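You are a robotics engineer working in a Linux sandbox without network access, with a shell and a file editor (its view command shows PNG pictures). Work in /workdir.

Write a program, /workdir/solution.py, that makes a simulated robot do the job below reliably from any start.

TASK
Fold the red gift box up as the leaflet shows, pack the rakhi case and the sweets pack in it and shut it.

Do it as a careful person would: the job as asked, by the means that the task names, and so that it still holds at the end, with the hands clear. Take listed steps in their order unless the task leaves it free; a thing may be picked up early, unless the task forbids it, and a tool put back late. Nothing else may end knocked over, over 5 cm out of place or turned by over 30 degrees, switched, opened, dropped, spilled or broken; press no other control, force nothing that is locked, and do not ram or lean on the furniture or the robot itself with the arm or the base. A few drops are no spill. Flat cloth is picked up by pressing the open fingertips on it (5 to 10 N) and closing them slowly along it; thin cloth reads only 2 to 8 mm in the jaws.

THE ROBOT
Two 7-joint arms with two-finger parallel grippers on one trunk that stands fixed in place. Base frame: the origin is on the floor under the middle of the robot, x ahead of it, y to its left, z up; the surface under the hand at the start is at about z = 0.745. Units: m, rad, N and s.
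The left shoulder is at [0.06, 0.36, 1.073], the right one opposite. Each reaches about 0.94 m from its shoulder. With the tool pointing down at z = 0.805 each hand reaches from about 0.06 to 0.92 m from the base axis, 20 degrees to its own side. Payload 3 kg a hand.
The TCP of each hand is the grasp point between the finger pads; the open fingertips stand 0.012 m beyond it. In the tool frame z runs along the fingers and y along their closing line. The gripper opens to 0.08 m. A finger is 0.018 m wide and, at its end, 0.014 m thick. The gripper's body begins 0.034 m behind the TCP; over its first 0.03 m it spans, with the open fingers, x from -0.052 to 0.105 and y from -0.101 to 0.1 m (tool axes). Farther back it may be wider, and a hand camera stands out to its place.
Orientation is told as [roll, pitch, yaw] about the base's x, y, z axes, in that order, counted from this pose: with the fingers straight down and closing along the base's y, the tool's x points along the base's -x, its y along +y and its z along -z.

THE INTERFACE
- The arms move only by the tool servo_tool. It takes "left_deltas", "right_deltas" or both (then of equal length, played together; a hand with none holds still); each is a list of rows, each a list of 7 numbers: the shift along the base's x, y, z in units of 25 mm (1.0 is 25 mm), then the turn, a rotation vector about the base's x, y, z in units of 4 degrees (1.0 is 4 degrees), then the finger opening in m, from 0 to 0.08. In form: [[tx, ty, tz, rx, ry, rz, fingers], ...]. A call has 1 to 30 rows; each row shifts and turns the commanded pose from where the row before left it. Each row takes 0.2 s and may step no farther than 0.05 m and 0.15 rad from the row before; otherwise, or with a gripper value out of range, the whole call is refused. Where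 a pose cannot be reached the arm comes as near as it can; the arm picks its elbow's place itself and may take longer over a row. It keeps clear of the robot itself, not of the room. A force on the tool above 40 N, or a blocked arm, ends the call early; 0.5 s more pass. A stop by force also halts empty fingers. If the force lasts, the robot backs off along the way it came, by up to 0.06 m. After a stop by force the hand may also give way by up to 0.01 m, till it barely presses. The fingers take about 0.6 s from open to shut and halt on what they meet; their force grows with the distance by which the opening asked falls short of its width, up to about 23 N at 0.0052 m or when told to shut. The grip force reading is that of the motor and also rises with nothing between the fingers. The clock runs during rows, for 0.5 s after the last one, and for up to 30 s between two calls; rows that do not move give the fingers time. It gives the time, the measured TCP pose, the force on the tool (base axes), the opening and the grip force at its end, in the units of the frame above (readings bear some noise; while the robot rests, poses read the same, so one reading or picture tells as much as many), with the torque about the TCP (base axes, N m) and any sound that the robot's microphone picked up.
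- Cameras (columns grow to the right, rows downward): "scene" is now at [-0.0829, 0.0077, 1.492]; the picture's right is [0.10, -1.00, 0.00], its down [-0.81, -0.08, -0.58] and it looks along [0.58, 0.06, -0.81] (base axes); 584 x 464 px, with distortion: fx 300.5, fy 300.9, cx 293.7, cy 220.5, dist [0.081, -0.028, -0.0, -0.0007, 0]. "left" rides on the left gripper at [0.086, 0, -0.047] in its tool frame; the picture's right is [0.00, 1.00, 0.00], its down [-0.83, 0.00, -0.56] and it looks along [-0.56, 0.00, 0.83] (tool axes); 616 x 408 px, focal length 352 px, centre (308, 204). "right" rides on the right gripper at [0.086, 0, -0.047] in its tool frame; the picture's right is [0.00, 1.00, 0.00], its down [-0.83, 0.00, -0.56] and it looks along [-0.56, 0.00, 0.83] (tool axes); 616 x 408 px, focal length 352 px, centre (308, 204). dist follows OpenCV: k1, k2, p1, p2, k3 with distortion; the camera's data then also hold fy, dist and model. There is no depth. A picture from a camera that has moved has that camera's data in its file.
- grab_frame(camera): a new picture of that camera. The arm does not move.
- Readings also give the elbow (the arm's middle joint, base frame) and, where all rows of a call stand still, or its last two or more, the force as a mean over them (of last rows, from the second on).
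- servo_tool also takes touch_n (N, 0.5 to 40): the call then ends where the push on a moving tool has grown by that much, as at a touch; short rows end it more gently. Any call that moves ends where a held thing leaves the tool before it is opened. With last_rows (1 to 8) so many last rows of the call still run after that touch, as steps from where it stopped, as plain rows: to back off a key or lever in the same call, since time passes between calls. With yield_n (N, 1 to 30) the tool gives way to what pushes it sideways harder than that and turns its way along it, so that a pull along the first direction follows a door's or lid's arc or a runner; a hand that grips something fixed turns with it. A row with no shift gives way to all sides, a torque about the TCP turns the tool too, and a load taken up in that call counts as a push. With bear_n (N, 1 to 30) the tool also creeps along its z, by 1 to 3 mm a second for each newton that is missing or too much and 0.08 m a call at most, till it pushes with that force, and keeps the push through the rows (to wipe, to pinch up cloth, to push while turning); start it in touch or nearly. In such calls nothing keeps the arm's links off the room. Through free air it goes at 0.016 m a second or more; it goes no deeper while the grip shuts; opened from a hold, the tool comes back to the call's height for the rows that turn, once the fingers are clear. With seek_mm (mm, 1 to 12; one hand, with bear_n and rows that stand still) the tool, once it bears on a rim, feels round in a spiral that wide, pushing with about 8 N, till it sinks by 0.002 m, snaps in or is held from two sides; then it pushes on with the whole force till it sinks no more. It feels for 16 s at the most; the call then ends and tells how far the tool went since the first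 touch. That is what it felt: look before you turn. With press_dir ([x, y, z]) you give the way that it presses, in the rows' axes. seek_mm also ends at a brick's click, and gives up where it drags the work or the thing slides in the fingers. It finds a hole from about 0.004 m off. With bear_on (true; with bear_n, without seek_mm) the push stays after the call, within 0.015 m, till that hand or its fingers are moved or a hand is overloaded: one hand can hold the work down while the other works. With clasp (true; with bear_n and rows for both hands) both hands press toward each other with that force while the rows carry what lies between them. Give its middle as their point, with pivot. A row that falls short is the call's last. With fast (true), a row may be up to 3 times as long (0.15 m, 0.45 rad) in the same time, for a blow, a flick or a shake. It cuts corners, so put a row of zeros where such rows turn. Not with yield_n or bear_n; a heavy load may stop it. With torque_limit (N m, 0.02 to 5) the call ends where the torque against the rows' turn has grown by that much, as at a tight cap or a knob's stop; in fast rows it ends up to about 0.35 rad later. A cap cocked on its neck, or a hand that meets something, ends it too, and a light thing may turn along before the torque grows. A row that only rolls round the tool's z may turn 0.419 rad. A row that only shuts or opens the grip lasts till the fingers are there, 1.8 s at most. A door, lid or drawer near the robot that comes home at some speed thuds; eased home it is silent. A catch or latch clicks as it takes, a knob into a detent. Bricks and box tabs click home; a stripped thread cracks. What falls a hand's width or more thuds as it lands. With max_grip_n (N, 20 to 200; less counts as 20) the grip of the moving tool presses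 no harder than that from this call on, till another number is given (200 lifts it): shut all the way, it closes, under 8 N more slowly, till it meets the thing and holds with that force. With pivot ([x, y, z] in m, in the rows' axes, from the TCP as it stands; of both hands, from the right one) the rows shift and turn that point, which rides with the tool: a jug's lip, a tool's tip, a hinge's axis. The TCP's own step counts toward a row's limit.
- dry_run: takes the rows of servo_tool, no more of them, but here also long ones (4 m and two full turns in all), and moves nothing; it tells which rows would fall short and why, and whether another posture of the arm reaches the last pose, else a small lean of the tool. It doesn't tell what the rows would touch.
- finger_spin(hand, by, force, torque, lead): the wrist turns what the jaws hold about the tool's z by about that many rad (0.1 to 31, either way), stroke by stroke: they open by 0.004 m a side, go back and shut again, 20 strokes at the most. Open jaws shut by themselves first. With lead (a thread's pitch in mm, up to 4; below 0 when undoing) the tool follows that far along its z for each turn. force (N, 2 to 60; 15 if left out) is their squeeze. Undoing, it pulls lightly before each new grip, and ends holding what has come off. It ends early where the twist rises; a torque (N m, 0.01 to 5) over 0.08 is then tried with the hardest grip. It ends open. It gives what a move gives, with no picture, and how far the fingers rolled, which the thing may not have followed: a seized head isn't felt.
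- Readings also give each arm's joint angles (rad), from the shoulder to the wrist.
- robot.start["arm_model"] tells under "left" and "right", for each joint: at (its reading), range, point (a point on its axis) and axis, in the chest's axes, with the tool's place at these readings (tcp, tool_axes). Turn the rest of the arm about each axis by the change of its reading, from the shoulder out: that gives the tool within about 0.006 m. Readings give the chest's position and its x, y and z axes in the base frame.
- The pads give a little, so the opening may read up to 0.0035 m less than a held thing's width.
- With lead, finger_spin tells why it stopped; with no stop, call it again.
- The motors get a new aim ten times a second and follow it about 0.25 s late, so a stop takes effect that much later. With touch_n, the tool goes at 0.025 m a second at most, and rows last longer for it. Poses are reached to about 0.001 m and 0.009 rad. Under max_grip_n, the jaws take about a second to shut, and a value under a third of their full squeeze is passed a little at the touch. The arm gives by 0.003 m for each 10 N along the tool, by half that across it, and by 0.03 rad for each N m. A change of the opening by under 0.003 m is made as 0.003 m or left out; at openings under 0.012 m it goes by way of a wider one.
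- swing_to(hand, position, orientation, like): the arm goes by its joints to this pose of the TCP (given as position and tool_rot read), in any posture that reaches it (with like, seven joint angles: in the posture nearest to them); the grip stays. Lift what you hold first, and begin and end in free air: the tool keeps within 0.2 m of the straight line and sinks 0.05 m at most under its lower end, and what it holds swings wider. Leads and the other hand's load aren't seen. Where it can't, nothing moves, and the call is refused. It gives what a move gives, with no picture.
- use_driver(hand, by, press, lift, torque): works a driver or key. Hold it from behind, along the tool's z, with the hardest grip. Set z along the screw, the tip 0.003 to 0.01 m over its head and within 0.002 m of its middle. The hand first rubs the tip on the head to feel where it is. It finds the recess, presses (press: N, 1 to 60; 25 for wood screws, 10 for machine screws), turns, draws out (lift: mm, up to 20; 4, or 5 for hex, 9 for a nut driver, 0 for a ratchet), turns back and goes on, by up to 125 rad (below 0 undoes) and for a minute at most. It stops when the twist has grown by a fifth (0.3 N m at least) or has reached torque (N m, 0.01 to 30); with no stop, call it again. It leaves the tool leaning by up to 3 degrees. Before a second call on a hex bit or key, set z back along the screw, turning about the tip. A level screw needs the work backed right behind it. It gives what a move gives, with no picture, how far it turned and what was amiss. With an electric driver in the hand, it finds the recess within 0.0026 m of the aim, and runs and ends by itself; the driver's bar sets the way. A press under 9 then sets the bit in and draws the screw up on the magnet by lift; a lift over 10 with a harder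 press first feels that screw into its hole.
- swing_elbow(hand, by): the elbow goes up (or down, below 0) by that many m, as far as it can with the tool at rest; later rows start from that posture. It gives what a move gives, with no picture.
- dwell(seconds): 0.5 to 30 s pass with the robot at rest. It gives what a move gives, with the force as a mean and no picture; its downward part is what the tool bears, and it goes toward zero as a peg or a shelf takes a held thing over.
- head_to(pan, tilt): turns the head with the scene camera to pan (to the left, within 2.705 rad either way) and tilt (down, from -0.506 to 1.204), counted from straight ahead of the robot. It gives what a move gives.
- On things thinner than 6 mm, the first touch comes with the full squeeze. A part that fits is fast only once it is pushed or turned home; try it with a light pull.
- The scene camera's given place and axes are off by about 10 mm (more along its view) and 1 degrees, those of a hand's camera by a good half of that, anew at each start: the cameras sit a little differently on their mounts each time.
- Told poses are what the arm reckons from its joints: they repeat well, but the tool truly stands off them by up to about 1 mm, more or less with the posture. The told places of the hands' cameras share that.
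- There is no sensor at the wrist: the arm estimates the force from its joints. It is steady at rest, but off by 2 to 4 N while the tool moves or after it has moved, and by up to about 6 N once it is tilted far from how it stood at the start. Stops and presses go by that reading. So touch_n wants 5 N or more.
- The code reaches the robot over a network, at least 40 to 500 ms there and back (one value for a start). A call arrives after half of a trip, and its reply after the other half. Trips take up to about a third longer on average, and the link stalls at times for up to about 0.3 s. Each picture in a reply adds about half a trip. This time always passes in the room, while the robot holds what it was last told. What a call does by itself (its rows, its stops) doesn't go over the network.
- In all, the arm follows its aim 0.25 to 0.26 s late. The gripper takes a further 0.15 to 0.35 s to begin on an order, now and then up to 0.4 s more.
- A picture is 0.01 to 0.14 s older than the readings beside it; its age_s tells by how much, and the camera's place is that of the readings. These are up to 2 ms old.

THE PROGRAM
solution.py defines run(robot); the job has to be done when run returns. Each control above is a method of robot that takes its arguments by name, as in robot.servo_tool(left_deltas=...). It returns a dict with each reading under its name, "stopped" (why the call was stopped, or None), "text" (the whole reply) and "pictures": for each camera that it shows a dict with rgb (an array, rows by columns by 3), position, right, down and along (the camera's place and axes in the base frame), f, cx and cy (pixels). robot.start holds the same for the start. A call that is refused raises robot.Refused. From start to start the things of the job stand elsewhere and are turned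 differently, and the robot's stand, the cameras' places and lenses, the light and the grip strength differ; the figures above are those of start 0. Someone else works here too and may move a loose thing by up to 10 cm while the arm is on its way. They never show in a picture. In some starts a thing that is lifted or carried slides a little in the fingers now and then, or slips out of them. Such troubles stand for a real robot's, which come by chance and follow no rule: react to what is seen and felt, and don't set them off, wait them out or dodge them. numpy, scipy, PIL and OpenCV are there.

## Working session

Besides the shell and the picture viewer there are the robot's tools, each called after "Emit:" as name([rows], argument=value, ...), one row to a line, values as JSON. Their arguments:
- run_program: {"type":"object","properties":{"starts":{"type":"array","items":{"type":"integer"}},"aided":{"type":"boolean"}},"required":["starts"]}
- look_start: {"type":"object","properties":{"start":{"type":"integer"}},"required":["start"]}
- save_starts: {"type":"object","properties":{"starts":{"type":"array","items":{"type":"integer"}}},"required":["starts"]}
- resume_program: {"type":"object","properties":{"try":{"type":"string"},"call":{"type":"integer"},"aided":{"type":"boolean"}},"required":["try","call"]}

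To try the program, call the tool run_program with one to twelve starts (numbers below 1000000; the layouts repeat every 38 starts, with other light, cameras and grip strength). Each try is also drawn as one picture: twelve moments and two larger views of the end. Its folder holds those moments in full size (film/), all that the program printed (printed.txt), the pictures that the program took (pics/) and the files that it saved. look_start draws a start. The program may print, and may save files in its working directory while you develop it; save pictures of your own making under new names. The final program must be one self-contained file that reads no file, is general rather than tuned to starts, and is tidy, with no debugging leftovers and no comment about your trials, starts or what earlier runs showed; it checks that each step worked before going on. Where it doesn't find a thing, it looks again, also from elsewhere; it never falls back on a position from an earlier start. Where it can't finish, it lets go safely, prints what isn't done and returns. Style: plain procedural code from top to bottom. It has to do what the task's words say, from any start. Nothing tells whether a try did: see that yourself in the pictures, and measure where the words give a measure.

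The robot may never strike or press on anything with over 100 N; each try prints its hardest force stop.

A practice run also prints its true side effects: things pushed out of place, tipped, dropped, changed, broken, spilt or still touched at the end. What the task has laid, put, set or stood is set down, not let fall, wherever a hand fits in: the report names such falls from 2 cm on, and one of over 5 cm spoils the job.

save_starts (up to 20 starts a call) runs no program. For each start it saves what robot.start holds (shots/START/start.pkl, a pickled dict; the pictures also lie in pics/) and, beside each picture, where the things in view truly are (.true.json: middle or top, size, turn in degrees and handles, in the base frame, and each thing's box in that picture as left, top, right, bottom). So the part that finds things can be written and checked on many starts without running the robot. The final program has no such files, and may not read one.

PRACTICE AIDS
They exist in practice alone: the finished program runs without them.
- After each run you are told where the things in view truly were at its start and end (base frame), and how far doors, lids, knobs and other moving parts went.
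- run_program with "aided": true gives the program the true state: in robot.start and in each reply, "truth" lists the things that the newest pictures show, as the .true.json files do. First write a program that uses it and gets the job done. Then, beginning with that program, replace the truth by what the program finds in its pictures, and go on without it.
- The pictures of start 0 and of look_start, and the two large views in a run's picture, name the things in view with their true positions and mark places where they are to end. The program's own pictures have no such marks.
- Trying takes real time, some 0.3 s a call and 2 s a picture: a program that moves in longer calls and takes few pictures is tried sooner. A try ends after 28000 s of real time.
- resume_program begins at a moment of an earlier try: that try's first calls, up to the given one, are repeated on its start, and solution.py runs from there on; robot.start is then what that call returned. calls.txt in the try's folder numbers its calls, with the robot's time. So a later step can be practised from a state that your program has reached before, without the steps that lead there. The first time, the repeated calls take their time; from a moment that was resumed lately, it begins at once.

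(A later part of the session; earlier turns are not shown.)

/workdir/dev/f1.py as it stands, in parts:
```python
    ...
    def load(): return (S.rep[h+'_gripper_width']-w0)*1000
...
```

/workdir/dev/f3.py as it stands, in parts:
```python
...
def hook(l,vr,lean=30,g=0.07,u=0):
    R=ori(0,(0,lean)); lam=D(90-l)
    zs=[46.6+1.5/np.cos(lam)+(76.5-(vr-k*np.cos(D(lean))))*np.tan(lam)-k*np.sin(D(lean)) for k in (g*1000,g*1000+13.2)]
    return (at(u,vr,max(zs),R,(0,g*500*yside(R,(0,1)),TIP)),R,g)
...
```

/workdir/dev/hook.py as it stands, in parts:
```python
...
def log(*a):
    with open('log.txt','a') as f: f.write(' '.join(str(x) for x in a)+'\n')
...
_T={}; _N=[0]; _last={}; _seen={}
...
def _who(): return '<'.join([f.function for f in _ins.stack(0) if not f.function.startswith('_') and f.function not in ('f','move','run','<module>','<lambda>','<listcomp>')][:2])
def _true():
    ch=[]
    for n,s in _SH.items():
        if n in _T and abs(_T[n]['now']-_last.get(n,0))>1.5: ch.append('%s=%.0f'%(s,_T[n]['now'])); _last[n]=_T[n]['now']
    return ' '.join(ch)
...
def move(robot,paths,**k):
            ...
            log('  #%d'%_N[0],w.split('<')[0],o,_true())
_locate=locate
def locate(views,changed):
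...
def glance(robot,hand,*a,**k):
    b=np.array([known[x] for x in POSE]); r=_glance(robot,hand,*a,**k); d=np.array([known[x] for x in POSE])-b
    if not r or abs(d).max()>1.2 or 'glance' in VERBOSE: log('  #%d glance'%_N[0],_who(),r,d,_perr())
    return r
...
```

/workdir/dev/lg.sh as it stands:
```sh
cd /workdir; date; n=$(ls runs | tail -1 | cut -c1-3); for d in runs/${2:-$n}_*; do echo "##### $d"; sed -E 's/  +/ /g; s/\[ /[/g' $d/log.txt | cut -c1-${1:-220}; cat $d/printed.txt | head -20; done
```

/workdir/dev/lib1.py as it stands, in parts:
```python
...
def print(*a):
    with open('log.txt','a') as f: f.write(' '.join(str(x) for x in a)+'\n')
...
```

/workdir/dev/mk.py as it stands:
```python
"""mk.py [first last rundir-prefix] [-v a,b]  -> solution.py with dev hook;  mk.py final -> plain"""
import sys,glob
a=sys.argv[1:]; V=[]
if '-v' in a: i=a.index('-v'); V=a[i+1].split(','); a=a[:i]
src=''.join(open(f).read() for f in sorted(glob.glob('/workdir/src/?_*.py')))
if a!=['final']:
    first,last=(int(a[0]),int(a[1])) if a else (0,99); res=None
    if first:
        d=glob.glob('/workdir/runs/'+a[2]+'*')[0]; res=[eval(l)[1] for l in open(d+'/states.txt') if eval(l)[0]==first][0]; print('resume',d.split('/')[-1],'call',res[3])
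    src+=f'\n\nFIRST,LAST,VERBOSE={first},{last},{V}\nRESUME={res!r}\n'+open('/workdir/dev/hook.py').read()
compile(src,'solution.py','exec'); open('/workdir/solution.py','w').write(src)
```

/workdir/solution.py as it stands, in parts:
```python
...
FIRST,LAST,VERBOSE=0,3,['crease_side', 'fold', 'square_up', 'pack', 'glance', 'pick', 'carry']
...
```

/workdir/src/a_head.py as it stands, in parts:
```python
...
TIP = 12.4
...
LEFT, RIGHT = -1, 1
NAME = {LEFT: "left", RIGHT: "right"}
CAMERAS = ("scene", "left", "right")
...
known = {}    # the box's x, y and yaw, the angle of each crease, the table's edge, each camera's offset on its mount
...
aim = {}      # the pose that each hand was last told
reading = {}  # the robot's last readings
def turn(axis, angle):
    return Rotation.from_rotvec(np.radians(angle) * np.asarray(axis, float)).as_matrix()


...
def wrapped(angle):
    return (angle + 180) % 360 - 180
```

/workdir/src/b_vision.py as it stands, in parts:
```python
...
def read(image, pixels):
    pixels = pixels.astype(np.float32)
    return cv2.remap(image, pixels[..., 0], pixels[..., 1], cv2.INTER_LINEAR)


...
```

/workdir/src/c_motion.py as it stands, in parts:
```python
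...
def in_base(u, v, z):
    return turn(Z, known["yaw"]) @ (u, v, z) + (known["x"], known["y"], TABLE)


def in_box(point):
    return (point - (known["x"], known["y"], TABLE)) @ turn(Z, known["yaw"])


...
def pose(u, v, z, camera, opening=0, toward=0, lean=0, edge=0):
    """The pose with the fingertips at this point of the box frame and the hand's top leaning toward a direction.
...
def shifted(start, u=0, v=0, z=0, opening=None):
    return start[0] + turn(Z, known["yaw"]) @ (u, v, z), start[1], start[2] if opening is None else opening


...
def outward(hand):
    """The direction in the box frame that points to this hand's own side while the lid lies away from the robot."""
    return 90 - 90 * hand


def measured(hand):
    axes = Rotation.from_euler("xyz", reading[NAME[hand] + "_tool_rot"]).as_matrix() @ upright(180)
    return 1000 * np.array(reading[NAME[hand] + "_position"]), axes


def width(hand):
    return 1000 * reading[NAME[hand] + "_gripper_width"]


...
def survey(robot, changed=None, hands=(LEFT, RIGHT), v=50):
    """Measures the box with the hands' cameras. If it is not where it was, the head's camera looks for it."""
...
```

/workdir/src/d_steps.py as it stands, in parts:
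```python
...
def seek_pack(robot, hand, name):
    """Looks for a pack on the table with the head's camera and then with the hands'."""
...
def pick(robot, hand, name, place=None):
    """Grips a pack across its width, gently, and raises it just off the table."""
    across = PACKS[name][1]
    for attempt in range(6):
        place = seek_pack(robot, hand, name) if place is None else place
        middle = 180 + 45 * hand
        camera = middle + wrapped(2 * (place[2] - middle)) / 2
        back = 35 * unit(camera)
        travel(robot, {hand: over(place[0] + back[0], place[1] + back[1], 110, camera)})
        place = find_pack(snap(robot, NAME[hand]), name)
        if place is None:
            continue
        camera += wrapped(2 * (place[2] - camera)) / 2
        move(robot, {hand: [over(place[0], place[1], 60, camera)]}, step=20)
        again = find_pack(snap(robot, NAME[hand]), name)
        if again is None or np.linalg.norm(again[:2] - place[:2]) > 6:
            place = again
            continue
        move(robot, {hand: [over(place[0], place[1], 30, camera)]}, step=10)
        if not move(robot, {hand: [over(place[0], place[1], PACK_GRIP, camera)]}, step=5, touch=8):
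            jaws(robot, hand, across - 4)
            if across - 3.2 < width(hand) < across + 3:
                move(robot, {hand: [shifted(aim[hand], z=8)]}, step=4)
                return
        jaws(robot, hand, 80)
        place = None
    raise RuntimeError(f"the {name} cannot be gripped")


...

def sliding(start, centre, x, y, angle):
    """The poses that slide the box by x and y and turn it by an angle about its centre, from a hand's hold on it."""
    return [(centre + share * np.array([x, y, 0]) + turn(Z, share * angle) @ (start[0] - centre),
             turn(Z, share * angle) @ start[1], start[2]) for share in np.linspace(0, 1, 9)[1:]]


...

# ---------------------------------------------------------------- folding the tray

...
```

View /workdir/runs/049_start16/film.png

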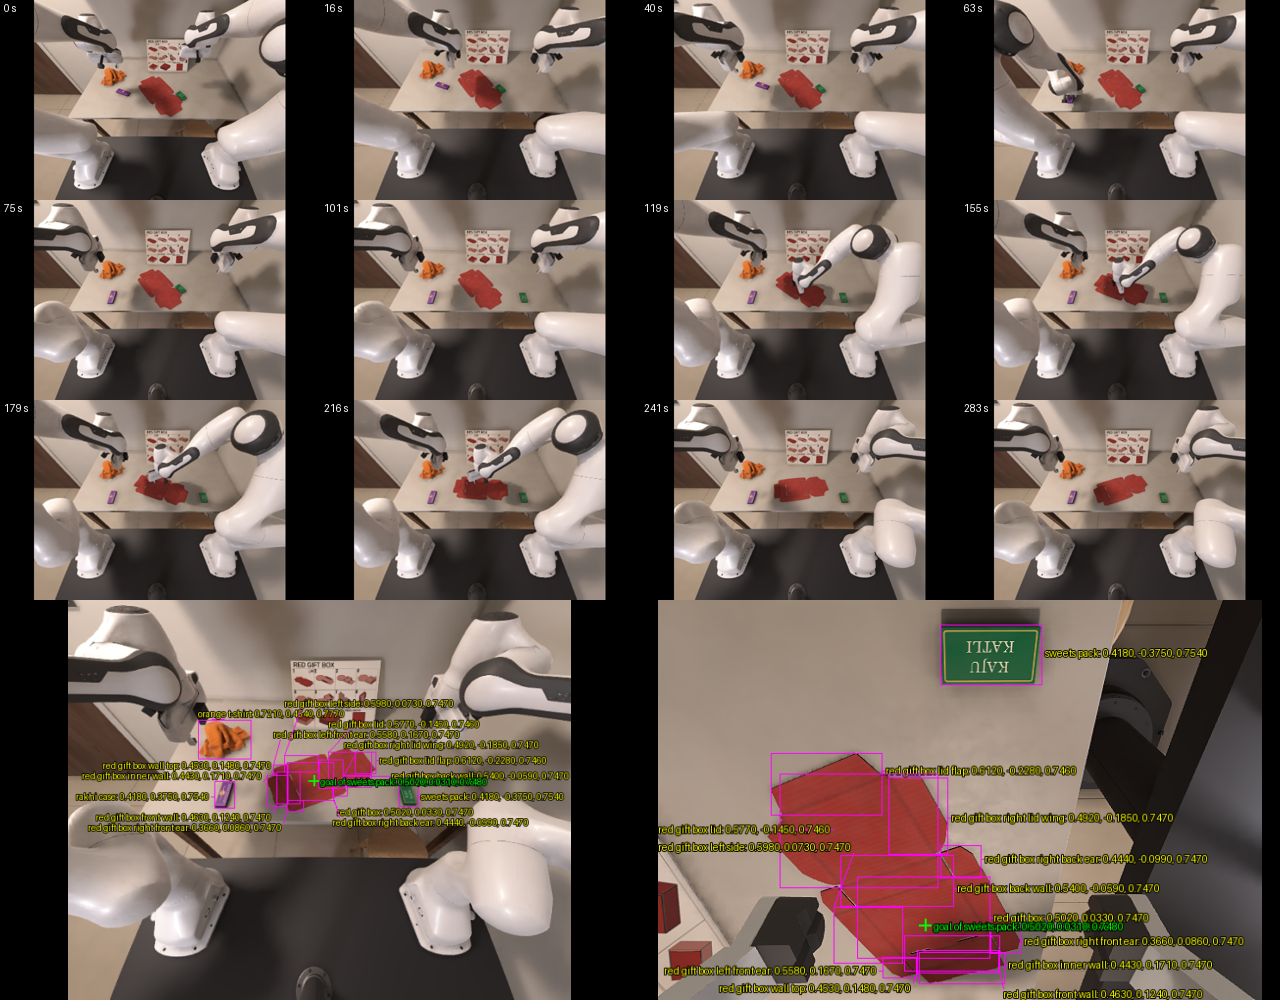

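```bash
cd /workdir && grep -ln -i "drag\|slide" dev/*.py; ls dev; sed -n '120,140p' runs/049_start16/calls.txt | cut -c1-200; ls runs | tr '\n' ' '
```

```text
dev/e7.py
dev/f3.py
callat.sh
e1.py
e10.py
e11.py
e12.py
e13.py
e14.py
e15.py
e16.py
e17.py
e18.py
e19.py
e2.py
e20.py
e21.py
e22.py
e23.py
e24.py
e25.py
e26.py
e27.py
e28.py
e3.py
e4.py
e5.py
e6.py
e7.py
e8.py
e9.py
f1.py
f2.py
f3.py
geo.py
hook.py
lg.sh
lib0.py
lib1.py
mk.py
mont.py
off.py
ortho.py
sh2.sh
show.sh
120 242.7 s grab_frame
121 246.3 s servo_tool
122 246.8 s grab_frame
123 247.5 s grab_frame
124 251.5 s servo_tool
125 252.0 s grab_frame
126 254.0 s servo_tool
127 255.6 s servo_tool
128 257.4 s servo_tool
129 264.4 s servo_tool
130 266.1 s servo_tool
131 268.2 s servo_tool
132 270.6 s servo_tool
133 272.9 s servo_tool
134 273.4 s grab_frame
135 274.2 s grab_frame
136 277.6 s servo_tool
137 279.3 s servo_tool
138 281.4 s servo_tool
139 283.1 s servo_tool
003_start0 004_start0 005_start14 006_start14 007_start14 008_start14 009_start14 010_start14 011_start14 012_start14 013_start14 014_start14 015_start14 016_start14 017_start14 018_start14 019_start14 020_start14 021_start14 022_start14 023_start14 024_start14 025_start14 026_start14 027_start14 028_start14 029_start14 030_start14 031_start14 032_start14 033_start14 034_start14 035_start14 036_start14 037_start14 038_start14 039_start14 040_start14 041_start14 042_start14 043_start14 044_start14 045_start14 046_start14 047_start14 048_start0 048_start28 048_start3 049_start16 
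```

```bash
cd /workdir && cat dev/e20.py dev/e21.py; python3 - <<'E'
import pickle
s=pickle.load(open('shots/14/start.pkl','rb'))
import pprint
pprint.pprint(s['arm_model'],width=200)
print([k for k in s])
E
```

```text
def run(robot):
    init(robot)
    setbox(angles('start',('scene',)))
    h='right'; R=ori(0)
    play({h:[(at(0,-72,120,R),R,0),(at(0,-72,58,R),R,0)]})
    for z in (50,48.5,47,45,43,40,37):
        ok=go(h,at(0,-72,z,R),v=0.003,hold=3); pr(str(z),h); snd()
        angles('',(h,))
        if not ok: return
    print(S.rep['text'])
    up(h,0.02,v=0.005); angles('up',(h,))
    go(h,W(170,-100,150))
    angles('end',('scene','left','right'))
def run(robot):
    init(robot)
    setbox(angles('start',('scene',)))
    grip_front(-1,60); pin2('right',0,89,205,0.04,22); rock('left',(83,0,0),(0,1,0),40)
    pin2('right',90,40,277,0.03,22); rock('left',(0,264.8,1.5),(-1,0,0),30); ungrip(-1); go('left',W(-150,100,150)); go('right',W(150,100,150),ori(0)); setbox(angles('FL',('scene',)))
    grip_front(1); pin2('left',180,-89,205,0.04,22); rock('right',(-83,0,0),(0,-1,0),40); ungrip(1); go('left',W(-170,100,150)); go('right',W(170,100,150)); setbox(angles('LW',('scene',)))
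    pin2('left',180,-35,190,0.08,26); fold_flap('right',(77,205),(1,0),37); lift_off('left'); setbox(angles('RW',('scene',)))
    go('left',W(-170,100,150)); pin2('right',0,35,190,0.08,26); fold_flap('left',(-77,205),(-1,0),37); lift_off('right'); go('right',W(170,100,150)); setbox(angles('LW',('scene',)))
{'left': {'at': [0.13945, 0.10629, 0.08779, 1.97728, -0.0103, 1.05837, 0.23265],
          'axis': [[0.0, 0.0, -1.0], [0.1389, 0.9903, 0.0], [-0.1051, 0.0147, -0.9944], [0.2247, 0.9744, -0.0093], [-0.8483, 0.2003, 0.4903], [0.2296, 0.9733, -0.0003], [0.0, 0.0003, 1.0]],
          'point': [[0.06, 0.36, 0.0], [0.06, 0.36, 0.0], [0.0932, 0.3553, 0.3142], [0.1731, 0.3368, 0.3055], [0.5384, 0.2515, 0.1891], [0.5384, 0.2515, 0.1891], [0.6241, 0.2313, 0.0821]],
          'range': [[-2.86234, 2.86234], [-1.72788, 1.72788], [-2.86234, 2.86234], [0.10472, 3.03687], [-2.86234, 2.86234], [-0.57596, 3.12414], [-3.64774, 2.07694]],
          'slides': [False, False, False, False, False, False, False],
          'tcp': [0.6241, 0.2312, -0.0179],
          'tool_axes': [[-1.0, -0.001, 0.0], [-0.001, 1.0, -0.0003], [0.0, -0.0003, -1.0]]},
 'right': {'at': [0.16598, -0.037, 0.07924, 2.2869, 0.00367, 0.89151, 0.2426],
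           'axis': [[0.0, 0.0, 1.0], [-0.1653, 0.9862, 0.0], [-0.0366, -0.0061, 0.9993], [-0.2429, 0.9701, -0.0029], [0.7552, 0.1872, -0.6282], [-0.2406, 0.9706, 0.0], [0.0002, 0.0, -1.0]],
           'point': [[0.06, -0.36, 0.0], [0.06, -0.36, 0.0], [0.0484, -0.3619, 0.3158], [0.1284, -0.3419, 0.3188], [0.4687, -0.2573, 0.1418], [0.4687, -0.2573, 0.1418], [0.5541, -0.2361, 0.0348]],
           'range': [[-2.86234, 2.86234], [-1.72788, 1.72788], [-2.86234, 2.86234], [0.10472, 3.03687], [-2.86234, 2.86234], [-0.57596, 3.12414], [-3.64774, 2.07694]],
           'slides': [False, False, False, False, False, False, False],
           'tcp': [0.5541, -0.2361, -0.0652],
           'tool_axes': [[-1.0, -0.0004, -0.0002], [-0.0004, 1.0, 0.0], [0.0002, 0.0, -1.0]]}}
['stopped', 'text', 'time_s', 'left_position', 'left_tool_rot', 'left_force', 'left_wrist_torque', 'left_gripper_width', 'left_grip_force', 'left_joint angles', 'left_elbow', 'right_position', 'right_tool_rot', 'right_force', 'right_wrist_torque', 'right_gripper_width', 'right_grip_force', 'right_joint angles', 'right_elbow', 'chest position', 'chest axes', 'head pan, tilt', 'pictures', 'arm_model']
```

```bash
cd /workdir && python3 - <<'E'
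import re
p='src/d_steps.py'; s=open(p).read()
a=s.index('def sliding('); b=s.index('# ---------------------------------------------------------------- folding the tray')
s=s[:a]+'''def slide(robot, hands, centre, goal, angle):
    """Moves hands that hold the box so that this point of it comes to goal while it turns by an angle."""
    start = in_base(*centre, 0)
    shift = np.append(goal - start[:2], 0)
    shares = np.linspace(0, 1, int(max(abs(angle) / 3, np.linalg.norm(shift) / 12)) + 2)[1:]
    move(robot, {hand: [(start + share * shift + turn(Z, share * angle) @ (aim[hand][0] - start),
                         turn(Z, share * angle) @ aim[hand][1], aim[hand][2]) for share in shares] for hand in hands}, rest=2)
    known["yaw"] = wrapped(known["yaw"] + angle)
    known["x"], known["y"] = goal - (turn(Z, known["yaw"]) @ (*centre, 0))[:2]


def square_up(robot):
    """Slides the blank till it lies straight ahead, lid away, steering it by two opposite notches of its outline."""
    goal = np.array([max(known["edge"] + 220, 515), 0])
    for attempt in range(7):
        angle = wrapped(-90 - known["yaw"])
        if abs(angle) < 5 and np.linalg.norm(in_base(0, 55, 0)[:2] - goal) < 15:
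            return
        way, skew = np.sign(angle), wrapped(-2 * angle) / 2
        if abs(skew) < 53:
            notches = [(117, 140, 0), (-117, 140, 180)]
            angle = angle if abs(angle) < 90 else 60 * way - skew
        else:
            notches = [(-93 * way, -143, -90), (92 * way, 268, 90)]
            angle -= 35 * way
        notches = dict(zip((RIGHT, LEFT), sorted(notches, key=lambda notch: in_base(*notch[:2], 0)[1])))

        def fingers(z, gap):
            return {hand: shifted(pose(u, v, z, camera), gap * np.sign(u), gap * np.sign(v)) for hand, (u, v, camera) in notches.items()}

        travel(robot, fingers(90, 3))
        if glance(robot, LEFT) and glance(robot, RIGHT):
            move(robot, {hand: [goal] for hand, goal in fingers(12, 3).items()}, step=20)
            move(robot, {hand: [fingers(0.3, 3)[hand], fingers(0.3, 0)[hand]] for hand in NAME}, step=4)
            slide(robot, NAME, (0, 55), goal, angle)
            move(robot, {hand: [shifted(aim[hand], z=10)] for hand in NAME}, step=4)
        survey(robot)
    raise RuntimeError("the blank does not slide into place")


'''+s[b:]
open(p,'w').write(s)
p='dev/hook.py'; s=open(p).read()
s=s.replace("_locate=locate","""def _elb(h):
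    e=1000*np.array(reading[NAME[h]+'_elbow']); p,R=measured(h); d=(p-207*R[:,2])[:2]-(60,-360*h); d/=np.linalg.norm(d)
    return -h*(d[0]*(e[1]+360*h)-d[1]*(e[0]-60))
_travel=travel
def travel(robot,goals):
    try: return _travel(robot,goals)
    finally:
        if 'travel' in VERBOSE or max(abs(_elb(h)) for h in goals)>110: log('  #%d elbow'%_N[0],_who(),' '.join('%s out=%.0f q=%s'%(NAME[h][0],_elb(h),np.array(reading[NAME[h]+'_joint angles'])) for h in goals))
_locate=locate""")
open(p,'w').write(s)
E
python3 dev/mk.py 2 2 049 -v travel,slide
```

```text
resume 049_start16 call 47
```

Emit:
resume_program(try="049_start16", call=47, aided=true)

```text
start 16: the program ran to its end; ended at 138 s after 18 calls; force stops 1, the hardest at 40 N; side effects: none; picture: runs/050_start16/film.png
truly, at the start (base frame, m): red gift box middle [0.588, 0.028, 0.746], turned 124.0 degrees; rakhi case middle [0.54, 0.318, 0.754], turned -112.0 degrees; red gift box inside top [0.586, 0.027, 0.748], turned 124.0 degrees; sweets pack middle [0.51, -0.196, 0.754], turned 36.0 degrees; red gift box left back ear middle [0.565, -0.114, 0.746], turned to 0.0 degrees (shut 90.0, open 0.0); red gift box left lid wing middle [0.479, -0.161, 0.746], turned to 0.0 degrees (shut 90.0, open 0.0); orange t-shirt middle [0.721, 0.454, 0.777], its own corners (two of the hem, then the upper outer ends) [[0.642, 0.45, 0.746], [0.714, 0.458, 0.746], [0.77, 0.356, 0.746], [0.666, 0.531, 0.746]], the middle of its top edge [0.805, 0.432, 0.75], 20% lying open; red gift box right front ear middle [0.613, 0.171, 0.746], turned to -0.0 degrees (shut 90.0, open 0.0); red gift box left side middle [0.647, -0.058, 0.746], turned to 0.0 degrees (shut 90.0, open 0.0); red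 gift box right side middle [0.529, 0.114, 0.746], turned to 0.0 degrees (shut 90.0, open 0.0); red gift box back wall middle [0.506, -0.029, 0.746], turned to -0.0 degrees (shut 90.0, open 0.0); red gift box lid middle [0.428, -0.082, 0.746], turned to 0.0 degrees (shut 90.0, open 0.0); red gift box left front ear middle [0.731, -0.001, 0.746], turned to -0.0 degrees (shut 90.0, open 0.0); red gift box wall top middle [0.691, 0.098, 0.746], turned to -0.0 degrees (shut 90.0, open 0.0); red gift box inner wall middle [0.712, 0.113, 0.746], turned to 0.0 degrees (shut 90.0, open 0.0); red gift box lid flap middle [0.354, -0.132, 0.746], turned to 0.0 degrees (shut 90.0, open 0.0)
truly, at the end (base frame, m): red gift box middle [0.552, 0.033, 0.747], turned 147.0 degrees; rakhi case middle [0.418, 0.375, 0.754], turned 0.0 degrees; red gift box inside top [0.551, 0.031, 0.748], turned 147.0 degrees; sweets pack middle [0.418, -0.375, 0.754], turned 0.0 degrees; red gift box lid flap middle [0.4, -0.206, 0.747], turned to 0.2 degrees (shut 90.0, open 0.0); red gift box left lid wing middle [0.526, -0.183, 0.747], turned to -0.0 degrees (shut 90.0, open 0.0); red gift box right front ear middle [0.519, 0.174, 0.747], turned to 0.3 degrees (shut 90.0, open 0.0); red gift box lid middle [0.448, -0.13, 0.747], turned to 0.1 degrees (shut 90.0, open 0.0); orange t-shirt middle [0.721, 0.454, 0.777], its own corners (two of the hem, then the upper outer ends) [[0.642, 0.45, 0.746], [0.714, 0.458, 0.746], [0.77, 0.356, 0.746], [0.666, 0.531, 0.746]], the middle of its top edge [0.805, 0.432, 0.75], 20% lying open; red gift box inner wall middle [0.633, 0.16, 0.747], turned to 0.1 degrees (shut 90.0, open 0.0); red gift box right side middle [0.464, 0.089, 0.747], turned to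 0.0 degrees (shut 90.0, open 0.0); red gift box wall top middle [0.62, 0.138, 0.747], turned to 0.1 degrees (shut 90.0, open 0.0); red gift box left back ear middle [0.587, -0.107, 0.747], turned to 0.7 degrees (shut 90.0, open 0.0); red gift box right lid wing middle [0.367, -0.082, 0.747], turned to 0.6 degrees (shut 90.0, open 0.0); red gift box front wall middle [0.606, 0.116, 0.747], turned to 0.3 degrees (shut 90.0, open 0.0); red gift box back wall middle [0.499, -0.051, 0.747], turned to -0.2 degrees (shut 90.0, open 0.0)
truly, parts that move: red gift box left back ear turns from 90 (shut) to 0 (open) degrees: 0 at the start, 0 to 0.7 on the way, 0.7 at the end; red gift box left lid wing turns from 90 (shut) to 0 (open) degrees: 0 at the start, 0 to 0 on the way, -0 at the end; red gift box right front ear turns from 90 (shut) to 0 (open) degrees: -0 at the start, -0 to 0.3 on the way, 0.3 at the end; red gift box left side turns from 90 (shut) to 0 (open) degrees: 0 at the start, 0 to 0 on the way, 0 at the end; red gift box right side turns from 90 (shut) to 0 (open) degrees: 0 at the start, 0 to 0.1 on the way, 0 at the end; red gift box back wall turns from 90 (shut) to 0 (open) degrees: -0 at the start, -0.2 to -0 on the way, -0.2 at the end; red gift box lid turns from 90 (shut) to 0 (open) degrees: 0 at the start, -0.4 to 0.2 on the way, 0.1 at the end; red gift box left front ear turns from 90 (shut) to 0 (open) degrees: -0 at the start, -0 to 0.3 on the way, 0.3 at the end
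Stopped while laying the blank straight: stopped in row 5 (right hand): the force on the tool passed its limit at 40 N (the readings are from after the stop); the commanded pose is now the measured one. Not done: laying the blank straight, raising the sides, turning the ears in, end.
```

```bash
bash /workdir/dev/lg.sh 260
```

```text
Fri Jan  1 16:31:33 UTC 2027
##### runs/050_start16
== step 2 square_up t=102 call=47
 #48 elbow travel<square_up r out=27 q=[0.1 0.3 0.3 2.3 -0.2 0.5 -1.6] l out=-19 q=[1. 0.2 -0.3 2.5 0.1 0.4 -0.3]
 #53 slide l[84.9 198. 0.2] F[1.8 2.8 0.7] w0.0 r[-125.8 97.1 0.3] F[-2.5 1.3 0.3] w0.0 
 #55 elbow travel<survey l out=4 q=[1.1 -0. -0.7 2.3 -0. 0.9 -1.1] r out=-2 q=[0. -0. 0.4 2.3 0. 0.9 -1.1]
#57 t=119 survey ok=0.92 box(550,33,147) err(-0.7,-0.4,-0.2) 0.1s
 #58 elbow travel<square_up r out=-24 q=[0.1 -0.1 0.7 2.9 0.2 0.3 -0.4] l out=-74 q=[0.8 0.8 -0.5 1.6 0.5 0.9 -2. ]
 STOP square_up stopped in row 5 (right hand): the force on the tool passed its limit at 40 N (the readings are from after the stop); the commanded pose is now the me
 NOTE square_up stopped in row 5 (right hand): the force on the tool passed its limit at 40 N (the readings are from after the stop); the commanded pose is now the measured one
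FAIL RuntimeError('stopped in row 5 (right hand): the force on the tool passed its limit at 40 N (the readings are from after the stop); the commanded pose is now the measured one')
 #65 elbow travel<let_go l out=120 q=[0.7 -0.6 -0.7 2.6 -0.4 1.1 -1.2] r out=-21 q=[-0.1 -0.5 0.1 2.6 0.1 1. -1.6]
END box(550,32,147) err(-2.1,-1.2,-0.3) LS=0 RS=0 LFE=0 RFE=0 LBE=1 RBE=1 FW=0 WT=0 IW=0 BW=-0 LID=0 LW=-0 RW=1 FL=0 edge 299.0
Stopped while laying the blank straight: stopped in row 5 (right hand): the force on the tool passed its limit at 40 N (the readings are from after the stop); the commanded pose is now the measured one. Not done: laying the blank straight, raising the sides, turning the ears in, end.
```

```bash
cd /workdir; cat runs/050_start16/calls.txt | tail -12; ls runs/050_start16/film runs/050_start16/pics
```

```text
54 115.5 s servo_tool
55 119.1 s servo_tool
56 119.6 s grab_frame
57 120.3 s grab_frame
58 123.6 s servo_tool
59 124.1 s grab_frame
60 124.8 s grab_frame
61 126.9 s servo_tool
62 129.0 s servo_tool
63 131.2 s servo_tool
64 133.2 s servo_tool
65 137.8 s servo_tool
runs/050_start16/film:
00_0s.png
01_11s.png
02_24s.png
03_31s.png
04_47s.png
05_63s.png
06_78s.png
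07_93s.png
08_102s.png
09_109s.png
10_124s.png
11_138s.png

runs/050_start16/pics:
062_scene.json
062_scene.png
064_left.json
064_left.png
065_right.json
065_right.png
073_left.json
073_left.png
074_right.json
074_right.png
077_left.json
077_left.png
078_right.json
078_right.png
```

View /workdir/runs/050_start16/film.png

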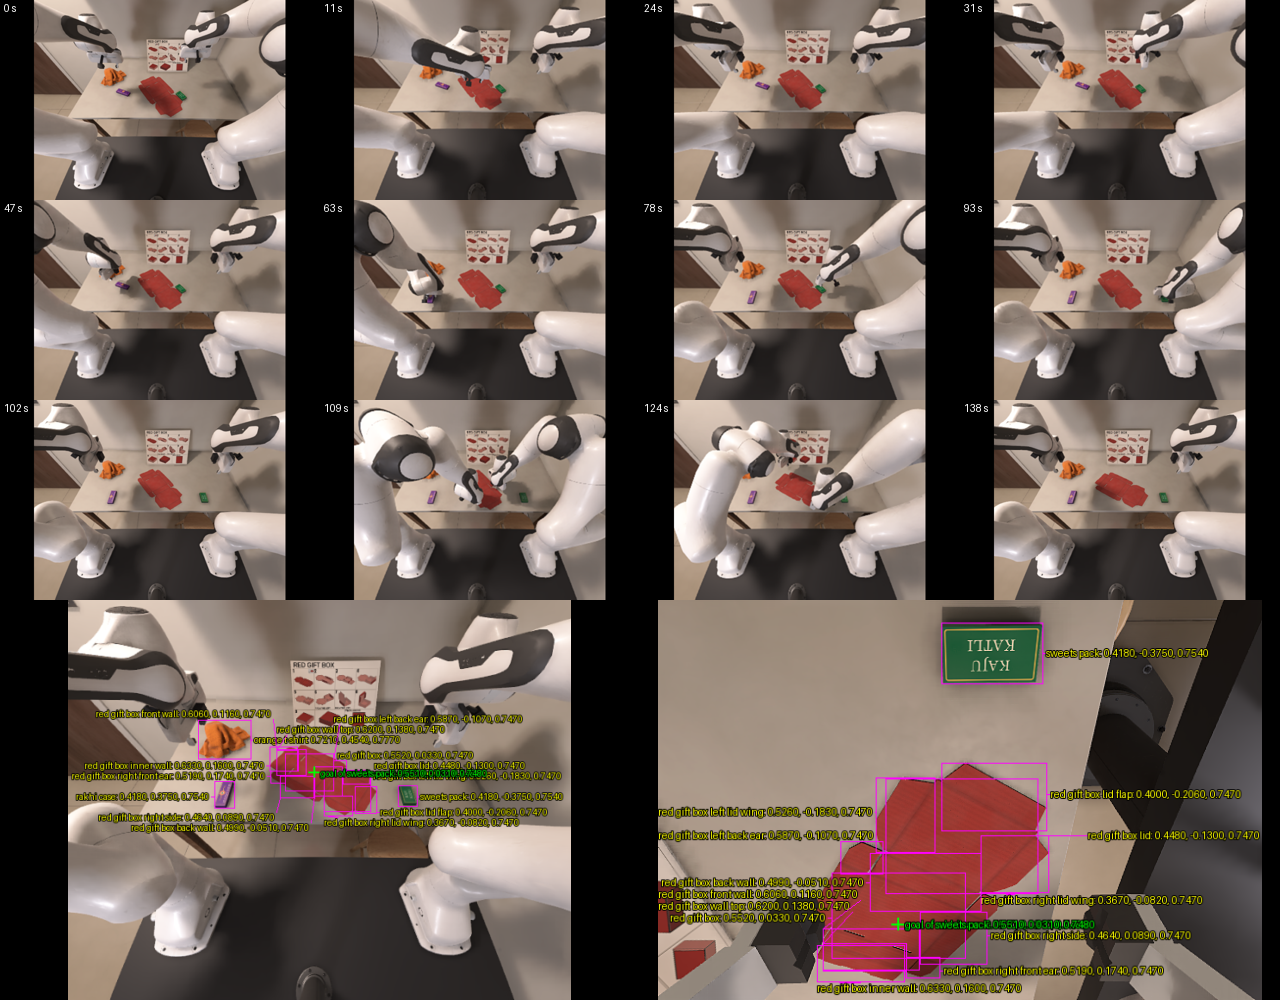

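```bash
cd /workdir && python3 - <<'E'
p='dev/mk.py'; s=open(p).read()
s=s.replace("src=''.join","XF=None\nif '-x' in a: i=a.index('-x'); XF=a[i+1]; a=a[:i]+a[i+2:]\nsrc=''.join")
s=s.replace("compile(src","if XF: src+=open('/workdir/dev/'+XF).read()+'\\nSTEPS[FIRST]=(\"exp\",_exp)\\n'\ncompile(src")
open(p,'w').write(s)
open('dev/hook.py','a').write('''
def from_truth(robot,pose_too=True):
    for c in CAMERAS: robot.grab_frame(camera=c)
    b=_T['red gift box']
    if pose_too: known.update(x=1000*b['centre'][0],y=1000*b['centre'][1],yaw=b['yaw'])
    for n in _SH:
        if n in _T: known[n]=_T[n]['now']
    reading.update(robot.dwell(seconds=0.5))
    for h in NAME: aim[h]=(*measured(h),width(h) if width(h)>0.5 else 0)
def show(tag,*hands):
    for h in hands:
        p,R=measured(h); log('  ',tag,NAME[h][0],'tip',in_box(p+TIP*R[:,2]),'off',(p-aim[h][0])@turn(Z,known['yaw']),'F',np.array(reading[NAME[h]+'_force'])@turn(Z,known['yaw']),'w%.1f'%width(h),'q',np.array(reading[NAME[h]+'_joint angles']),_true())
''')
open('dev/x1.py','w').write('''
def _exp(robot):
    from_truth(robot); show('start',LEFT,RIGHT)
    for dz in (-40,-30,-8,-3,-3,-3,-2,-1):
        move(robot,{h:[shifted(aim[h],z=dz)] for h in NAME},step=20 if dz<-10 else 4); show(dz,LEFT,RIGHT)
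''')
E
python3 dev/mk.py 2 2 049 -x x1.py
```

```text
resume 049_start16 call 47
```

Emit:
resume_program(try="050_start16", call=60, aided=true)

```text
start 16: the program ran to its end; ended at 139 s after 12 calls; force stops 0; side effects: none; picture: runs/051_start16/film.png
truly, at the start (base frame, m): red gift box middle [0.588, 0.028, 0.746], turned 124.0 degrees; rakhi case middle [0.54, 0.318, 0.754], turned -112.0 degrees; red gift box inside top [0.586, 0.027, 0.748], turned 124.0 degrees; sweets pack middle [0.51, -0.196, 0.754], turned 36.0 degrees; red gift box left back ear middle [0.565, -0.114, 0.746], turned to 0.0 degrees (shut 90.0, open 0.0); red gift box left lid wing middle [0.479, -0.161, 0.746], turned to 0.0 degrees (shut 90.0, open 0.0); orange t-shirt middle [0.721, 0.454, 0.777], its own corners (two of the hem, then the upper outer ends) [[0.642, 0.45, 0.746], [0.714, 0.458, 0.746], [0.77, 0.356, 0.746], [0.666, 0.531, 0.746]], the middle of its top edge [0.805, 0.432, 0.75], 20% lying open; red gift box right front ear middle [0.613, 0.171, 0.746], turned to -0.0 degrees (shut 90.0, open 0.0); red gift box left side middle [0.647, -0.058, 0.746], turned to 0.0 degrees (shut 90.0, open 0.0); red gift box right side middle [0.529, 0.114, 0.746], turned to 0.0 degrees (shut 90.0, open 0.0); red gift box back wall middle [0.506, -0.029, 0.746], turned to -0.0 degrees (shut 90.0, open 0.0); red gift box lid middle [0.428, -0.082, 0.746], turned to 0.0 degrees (shut 90.0, open 0.0); red gift box left front ear middle [0.731, -0.001, 0.746], turned to -0.0 degrees (shut 90.0, open 0.0); red gift box wall top middle [0.691, 0.098, 0.746], turned to -0.0 degrees (shut 90.0, open 0.0); red gift box inner wall middle [0.712, 0.113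, 0.746], turned to 0.0 degrees (shut 90.0, open 0.0); red gift box lid flap middle [0.354, -0.132, 0.746], turned to 0.0 degrees (shut 90.0, open 0.0)
truly, at the end (base frame, m): red gift box middle [0.551, 0.033, 0.747], turned 147.0 degrees; rakhi case middle [0.418, 0.375, 0.754], turned 0.0 degrees; red gift box inside top [0.55, 0.031, 0.748], turned 147.0 degrees; red gift box left front ear middle [0.694, 0.061, 0.747], turned to 0.3 degrees (shut 90.0, open 0.0); red gift box right lid wing middle [0.365, -0.08, 0.747], turned to 0.6 degrees (shut 90.0, open 0.0); red gift box inner wall middle [0.634, 0.159, 0.747], turned to 0.1 degrees (shut 90.0, open 0.0); red gift box lid flap middle [0.396, -0.204, 0.747], turned to 0.2 degrees (shut 90.0, open 0.0); red gift box wall top middle [0.62, 0.137, 0.747], turned to 0.1 degrees (shut 90.0, open 0.0); red gift box front wall middle [0.605, 0.116, 0.747], turned to 0.3 degrees (shut 90.0, open 0.0); red gift box lid middle [0.445, -0.129, 0.747], turned to 0.2 degrees (shut 90.0, open 0.0); red gift box left side middle [0.638, -0.025, 0.747], turned to 0.0 degrees (shut 90.0, open 0.0); red gift box right back ear middle [0.41, 0.007, 0.747], turned to 0.6 degrees (shut 90.0, open 0.0); red gift box back wall middle [0.497, -0.051, 0.747], turned to -0.2 degrees (shut 90.0, open 0.0); red gift box right front ear middle [0.52, 0.175, 0.747], turned to 0.3 degrees (shut 90.0, open 0.0); red gift box left lid wing middle [0.522, -0.183, 0.747], turned to -0.0 degrees (shut 90.0, open 0.0); red gift box left back ear middle [0.584, -0.107, 0.747], turned to 0.7 degrees (shut 90.0, open 0.0)
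truly, parts that move: red gift box left back ear turns from 90 (shut) to 0 (open) degrees: 0 at the start, 0 to 0.7 on the way, 0.7 at the end; red gift box left lid wing turns from 90 (shut) to 0 (open) degrees: 0 at the start, 0 to 0 on the way, -0 at the end; red gift box right front ear turns from 90 (shut) to 0 (open) degrees: -0 at the start, -0 to 0.3 on the way, 0.3 at the end; red gift box left side turns from 90 (shut) to 0 (open) degrees: 0 at the start, 0 to 0 on the way, 0 at the end; red gift box right side turns from 90 (shut) to 0 (open) degrees: 0 at the start, 0 to 0.1 on the way, 0 at the end; red gift box back wall turns from 90 (shut) to 0 (open) degrees: -0 at the start, -0.2 to -0 on the way, -0.2 at the end; red gift box lid turns from 90 (shut) to 0 (open) degrees: 0 at the start, -0.4 to 0.2 on the way, 0.2 at the end; red gift box left front ear turns from 90 (shut) to 0 (open) degrees: -0 at the start, -0 to 0.3 on the way, 0.3 at the end
```

```bash
bash /workdir/dev/lg.sh 260
```

```text
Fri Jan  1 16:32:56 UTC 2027
##### runs/051_start16
== step 2 _exp t=125 call=47
 start l tip [-96.2 -145.3 89.9] off [0. 0. 0.] F [-0.2 1.6 2.2] w0.0 q [0.8 0.8 -0.5 1.6 0.5 0.9 -2. ] 
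 start r tip [97.5 272.8 89.7] off [0. 0. 0.] F [-1.4 2.5 -0.2] w0.0 q [0.1 -0.1 0.7 2.9 0.2 0.3 -0.4] 
 -40 l tip [-96.9 -144.7 50.3] off [-0.7 0.6 0.4] F [0.1 0.8 0.2] w0.0 q [0.8 0.9 -0.5 1.5 0.5 0.8 -2. ] 
 -40 r tip [97.7 273.1 49.4] off [0.3 0.3 -0.3] F [-0.6 2.8 0.8] w0.0 q [0. 0.1 0.6 2.9 -0.4 0.2 -0. ] 
 -30 l tip [-96.7 -144.7 20.8] off [-0.4 0.6 0.9] F [0.2 1.7 1. ] w0.0 q [0.7 0.9 -0.4 1.5 0.5 0.8 -2. ] 
 -30 r tip [97.3 272.7 19.8] off [-0.1 -0.1 0.1] F [-0. 3.3 -0.3] w0.0 q [0.2 0.3 0.3 2.8 -0.8 0.1 0.3] 
 -8 l tip [-96.3 -144.9 11.3] off [-0.1 0.4 -0.6] F [2.2 1.7 2.7] w0.0 q [0.7 0.9 -0.4 1.5 0.5 0.8 -2. ] 
 -8 r tip [97. 272.9 11.3] off [-0.4 0.1 -0.4] F [0.7 2.2 0.5] w0.0 q [0.3 0.3 0.2 2.8 -0.8 0.1 0.3] 
 -3 l tip [-96.6 -144.6 9.1] off [-0.4 0.7 0.2] F [0.7 1.3 2.1] w0.0 q [0.7 1. -0.4 1.5 0.5 0.8 -2. ] 
 -3 r tip [97.2 273.1 8. ] off [-0.2 0.3 -0.7] F [-0.3 2.2 0.4] w0.0 q [0.3 0.3 0.2 2.8 -0.8 0.1 0.3] 
 -3 l tip [-96.4 -144.8 5.7] off [-0.2 0.5 -0.2] F [0.8 -0.1 2.3] w0.0 q [0.7 1. -0.4 1.5 0.5 0.8 -2.1] 
 -3 r tip [97.3 273.3 5.2] off [-0.1 0.5 -0.5] F [-0.6 1.9 1.1] w0.0 q [0.3 0.3 0.2 2.8 -0.9 0.1 0.4] 
 -3 l tip [-96.5 -144.7 3.1] off [-0.3 0.6 0.2] F [0.4 0.3 2.6] w0.0 q [0.7 1. -0.4 1.5 0.5 0.8 -2.1] 
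 -3 r tip [97.3 272.8 2.3] off [-0.1 0. -0.4] F [-0.3 2.3 1.2] w0.0 q [0.3 0.3 0.2 2.8 -0.9 0.1 0.4] 
 -2 l tip [-96.3 -145. 1. ] off [-0.1 0.3 0.1] F [-0.2 0.3 2.3] w0.0 q [0.7 1. -0.4 1.5 0.5 0.8 -2.1] 
 -2 r tip [97.3 273. 0.1] off [-0.1 0.2 -0.6] F [0.5 2.5 0.6] w0.0 q [0.3 0.3 0.1 2.8 -0.9 0.1 0.4] 
 -1 l tip [-96.4 -144.9 0.2] off [-0.1 0.4 0.3] F [0.2 -0.3 1.8] w0.0 q [0.7 1. -0.4 1.5 0.5 0.8 -2.1] 
 -1 r tip [97.3 273.2 -0.2] off [-0.1 0.4 0.1] F [-0.2 2.9 2.4] w0.0 q [0.3 0.3 0.1 2.8 -0.9 0.1 0.4] 
== step 3 raise_sides t=139 call=59
END box(551,33,147) err(0.0,0.0,0.0) LS=0 LFE=0 RFE=0 RBE=1 FW=0 WT=0 IW=0 BW=-0 LID=0 LW=-0 RW=1 FL=0 edge 299.0
```

```bash
cd /workdir && python3 - <<'E'
import json,glob,numpy as np
for s in range(38):
    f=glob.glob(f'shots/{s}/pics/*scene*.true.json')
    if not f: continue
    T=json.load(open(f[0])); T=T['things'] if isinstance(T,dict) else T
    d={t['name']:t for t in T}
    o='%2d '%s
    b=d.get('red gift box'); o+='box(%d,%d,%d) '%(b['centre'][0]*1000,b['centre'][1]*1000,b['yaw'])
    for n,sg in (('rakhi case',1),('sweets pack',-1)):
        if n in d:
            c=np.array(d[n]['centre'])*1000; o+='%s(%d,%d,%d) r=%d '%(n[:2],c[0],c[1],d[n]['yaw'],np.hypot(c[0]-60,c[1]-360*sg))
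    o+=' '.join('%s(%d,%d)'%(n[:12],t['centre'][0]*1000,t['centre'][1]*1000) for n,t in d.items() if not n.startswith(('red gift','rakhi','sweets')))
    print(o)
E
```

```text
 0 box(451,90,-141) ra(430,299,-178) r=374 sw(466,-248,23) r=421 
 1 box(516,-57,-136) ra(429,203,-127) r=401 sw(459,-337,35) r=399 orange t-shi(671,354)
 2 box(484,30,-119) ra(433,295,112) r=378 sw(502,-265,173) r=452 orange t-shi(671,455)
 3 box(686,69,117) ra(654,327,-16) r=594 sw(652,-281,94) r=597 
 4 box(472,-63,-71) ra(501,243,-58) r=456 sw(515,-231,-174) r=472 orange t-shi(721,455) gift box lea(961,-58)
 5 box(508,17,-72) ra(454,237,-113) r=412 sw(437,-257,-73) r=390 orange t-shi(671,405)
 6 box(469,-121,-87) ra(522,162,-49) r=502 sw(526,-333,44) r=466 orange t-shi(721,355)
 7 box(523,1,-96) ra(517,264,63) r=466 sw(484,-212,134) r=449 orange t-shi(721,455)
 8 box(533,-32,-125) ra(541,313,-137) r=483 sw(489,-224,-131) r=450 orange t-shi(721,455)
 9 box(525,44,-101) ra(553,359,-61) r=493 sw(531,-183,64) r=503 
10 box(578,-122,-117) ra(588,156,135) r=566 sw(593,-324,-61) r=534 orange t-shi(771,354)
11 box(573,-68,-94) ra(587,156,154) r=565 sw(607,-267,-69) r=554 orange t-shi(771,405)
12 box(528,-22,-97) ra(575,197,20) r=540 sw(529,-309,167) r=471 
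13 box(454,104,-123) ra(498,309,-154) r=440 sw(445,-211,101) r=412 orange t-shi(671,455)
14 box(475,-20,-89) ra(553,188,-168) r=522 sw(553,-249,146) r=505 orange t-shi(721,405)
15 box(534,-26,-99) ra(544,276,127) r=491 sw(559,-245,36) r=512 orange t-shi(771,405)
16 box(588,28,124) ra(540,318,-112) r=481 sw(510,-196,36) r=478 orange t-shi(721,454)
17 box(537,10,-75) ra(573,309,91) r=515 sw(575,-242,-21) r=528 orange t-shi(771,454)
18 box(576,-16,-88) ra(564,202,-160) r=528 sw(564,-250,-33) r=515 orange t-shi(771,405)
19 box(471,80,-109) ra(478,291,-163) r=423 sw(440,-184,123) r=418 
20 box(453,-31,-84) ra(439,257,-37) r=392 sw(458,-212,159) r=424 orange t-shi(671,455)
21 box(541,108,-69) ra(544,370,-27) r=484 sw(581,-137,15) r=566 orange t-shi(771,505)
22 box(568,-75,-62) ra(610,304,-78) r=552 sw(645,-256,82) r=594 
23 box(560,56,-63) ra(529,374,-111) r=469 sw(555,-229,176) r=512 
24 box(569,-35,-101) ra(573,204,-63) r=536 sw(539,-242,-58) r=493 orange t-shi(771,405)
25 box(574,18,-110) ra(567,299,146) r=510 sw(543,-223,48) r=502 
26 box(493,12,-86) ra(437,301,-63) r=381 sw(448,-276,27) r=396 orange t-shi(671,454)
27 box(487,-29,-60) ra(524,245,9) r=478 sw(516,-255,-151) r=467 
28 box(448,-31,-123) ra(478,246,172) r=433 sw(444,-319,-96) r=386 orange t-shi(671,405)
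29 box(464,-5,-74) ra(501,258,60) r=452 sw(437,-280,-83) r=385 orange t-shi(671,455)
30 box(494,-116,-62) ra(490,235,-178) r=447 sw(541,-309,60) r=483 orange t-shi(721,404)
31 box(573,21,-102) ra(531,250,91) r=483 sw(537,-184,26) r=508 orange t-shi(771,455)
32 box(534,56,-85) ra(541,302,-16) r=484 sw(561,-209,150) r=523 orange t-shi(771,455)
33 box(530,-9,-85) ra(509,176,25) r=485 sw(553,-234,-75) r=508 orange t-shi(721,405)
34 box(484,-21,-68) ra(527,191,-153) r=496 sw(518,-281,-135) r=464 orange t-shi(721,405)
35 box(542,-133,-85) ra(569,100,-169) r=571 sw(558,-330,9) r=498 orange t-shi(771,355)
36 box(576,10,-118) ra(551,295,-1) r=495 sw(579,-226,-136) r=536 orange t-shi(771,504)
37 box(568,56,-81) ra(541,350,-109) r=481 sw(593,-123,106) r=583 orange t-shi(771,505)
```

```bash
cd /workdir && python3 - <<'E'
p='src/d_steps.py'; s=open(p).read()
s=s.replace("notches = [(-93 * way, -143, -90), (92 * way, 268, 90)]","notches = [(-93 * way, -143, -90), (117 * way, 140, outward(way))]")
s=s.replace('''            place = seek_pack(robot, hand, name)
            if -hand * place[1] > 345 and place[0] < known["edge"] + 200:
                break
            pick(robot, hand, name, place)
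            spot = (known["edge"] + 120, -375 * hand)
''','''            place = seek_pack(robot, hand, name)
            spot = (max(known["edge"] + 120, 440), -375 * hand)
            if -hand * place[1] > 345 and place[0] < spot[0] + 70:
                break
            pick(robot, hand, name, place)
''')
open(p,'w').write(s)
E
python3 dev/mk.py 2 4 049 -v slide,crease_side,fold
```

```text
resume 049_start16 call 47
```

Emit:
resume_program(try="049_start16", call=47, aided=true)

```text
start 16: the program ran to its end; ended at 145 s after 19 calls; force stops 1, the hardest at 40 N; side effects: none; picture: runs/052_start16/film.png
truly, at the start (base frame, m): red gift box middle [0.588, 0.028, 0.746], turned 124.0 degrees; rakhi case middle [0.54, 0.318, 0.754], turned -112.0 degrees; red gift box inside top [0.586, 0.027, 0.748], turned 124.0 degrees; sweets pack middle [0.51, -0.196, 0.754], turned 36.0 degrees; red gift box left back ear middle [0.565, -0.114, 0.746], turned to 0.0 degrees (shut 90.0, open 0.0); red gift box left lid wing middle [0.479, -0.161, 0.746], turned to 0.0 degrees (shut 90.0, open 0.0); orange t-shirt middle [0.721, 0.454, 0.777], its own corners (two of the hem, then the upper outer ends) [[0.642, 0.45, 0.746], [0.714, 0.458, 0.746], [0.77, 0.356, 0.746], [0.666, 0.531, 0.746]], the middle of its top edge [0.805, 0.432, 0.75], 20% lying open; red gift box right front ear middle [0.613, 0.171, 0.746], turned to -0.0 degrees (shut 90.0, open 0.0); red gift box left side middle [0.647, -0.058, 0.746], turned to 0.0 degrees (shut 90.0, open 0.0); red gift box right side middle [0.529, 0.114, 0.746], turned to 0.0 degrees (shut 90.0, open 0.0); red gift box back wall middle [0.506, -0.029, 0.746], turned to -0.0 degrees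 (shut 90.0, open 0.0); red gift box lid middle [0.428, -0.082, 0.746], turned to 0.0 degrees (shut 90.0, open 0.0); red gift box left front ear middle [0.731, -0.001, 0.746], turned to -0.0 degrees (shut 90.0, open 0.0); red gift box wall top middle [0.691, 0.098, 0.746], turned to -0.0 degrees (shut 90.0, open 0.0); red gift box inner wall middle [0.712, 0.113, 0.746], turned to 0.0 degrees (shut 90.0, open 0.0); red gift box lid flap middle [0.354, -0.132, 0.746], turned to 0.0 degrees (shut 90.0, open 0.0)
truly, at the end (base frame, m): red gift box middle [0.478, 0.038, 0.747], turned -141.0 degrees; rakhi case middle [0.418, 0.375, 0.754], turned 0.0 degrees; red gift box inside top [0.479, 0.037, 0.748], turned -141.0 degrees; sweets pack middle [0.418, -0.375, 0.754], turned 0.0 degrees; red gift box left front ear middle [0.495, 0.183, 0.747], turned to 0.7 degrees (shut 90.0, open 0.0); red gift box right lid wing middle [0.529, -0.173, 0.747], turned to 0.1 degrees (shut 90.0, open 0.0); red gift box inner wall middle [0.383, 0.155, 0.747], turned to 0.0 degrees (shut 90.0, open 0.0); red gift box wall top middle [0.399, 0.135, 0.747], turned to 0.0 degrees (shut 90.0, open 0.0); red gift box front wall middle [0.416, 0.115, 0.747], turned to -0.0 degrees (shut 90.0, open 0.0); orange t-shirt middle [0.721, 0.454, 0.777], its own corners (two of the hem, then the upper outer ends) [[0.642, 0.45, 0.746], [0.714, 0.458, 0.746], [0.77, 0.356, 0.746], [0.666, 0.531, 0.746]], the middle of its top edge [0.805, 0.432, 0.75], 20% lying open; red gift box right back ear middle [0.46, -0.104, 0.747], turned to 0.4 degrees (shut 90.0, open 0.0); red gift box lid flap middle [0.657, -0.181, 0.747], turned to 0.4 degrees (shut 90.0, open 0.0); red gift box left side middle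 [0.559, 0.104, 0.747], turned to 0.7 degrees (shut 90.0, open 0.0); red gift box lid middle [0.6, -0.112, 0.746], turned to 0.1 degrees (shut 90.0, open 0.0); red gift box right front ear middle [0.334, 0.051, 0.747], turned to 0.0 degrees (shut 90.0, open 0.0); red gift box back wall middle [0.541, -0.039, 0.747], turned to -0.1 degrees (shut 90.0, open 0.0)
truly, parts that move: red gift box left back ear turns from 90 (shut) to 0 (open) degrees: 0 at the start, 0 to 0.9 on the way, 0.9 at the end; red gift box left lid wing turns from 90 (shut) to 0 (open) degrees: 0 at the start, 0 to 0 on the way, -0 at the end; red gift box right front ear turns from 90 (shut) to 0 (open) degrees: -0 at the start, -0 to 0.2 on the way, 0 at the end; red gift box left side turns from 90 (shut) to 0 (open) degrees: 0 at the start, 0 to 0.7 on the way, 0.7 at the end; red gift box right side turns from 90 (shut) to 0 (open) degrees: 0 at the start, 0 to 0 on the way, -0 at the end; red gift box back wall turns from 90 (shut) to 0 (open) degrees: -0 at the start, -0.2 to -0 on the way, -0.1 at the end; red gift box lid turns from 90 (shut) to 0 (open) degrees: 0 at the start, -0.1 to 0.2 on the way, 0.1 at the end; red gift box left front ear turns from 90 (shut) to 0 (open) degrees: -0 at the start, -0 to 0.9 on the way, 0.7 at the end
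Stopped while laying the blank straight: stopped in row 26 (right hand): the force on the tool passed its limit at 40 N (the readings are from after the stop); the commanded pose is now the measured one. Not done: laying the blank straight, raising the sides, turning the ears in, end.
```

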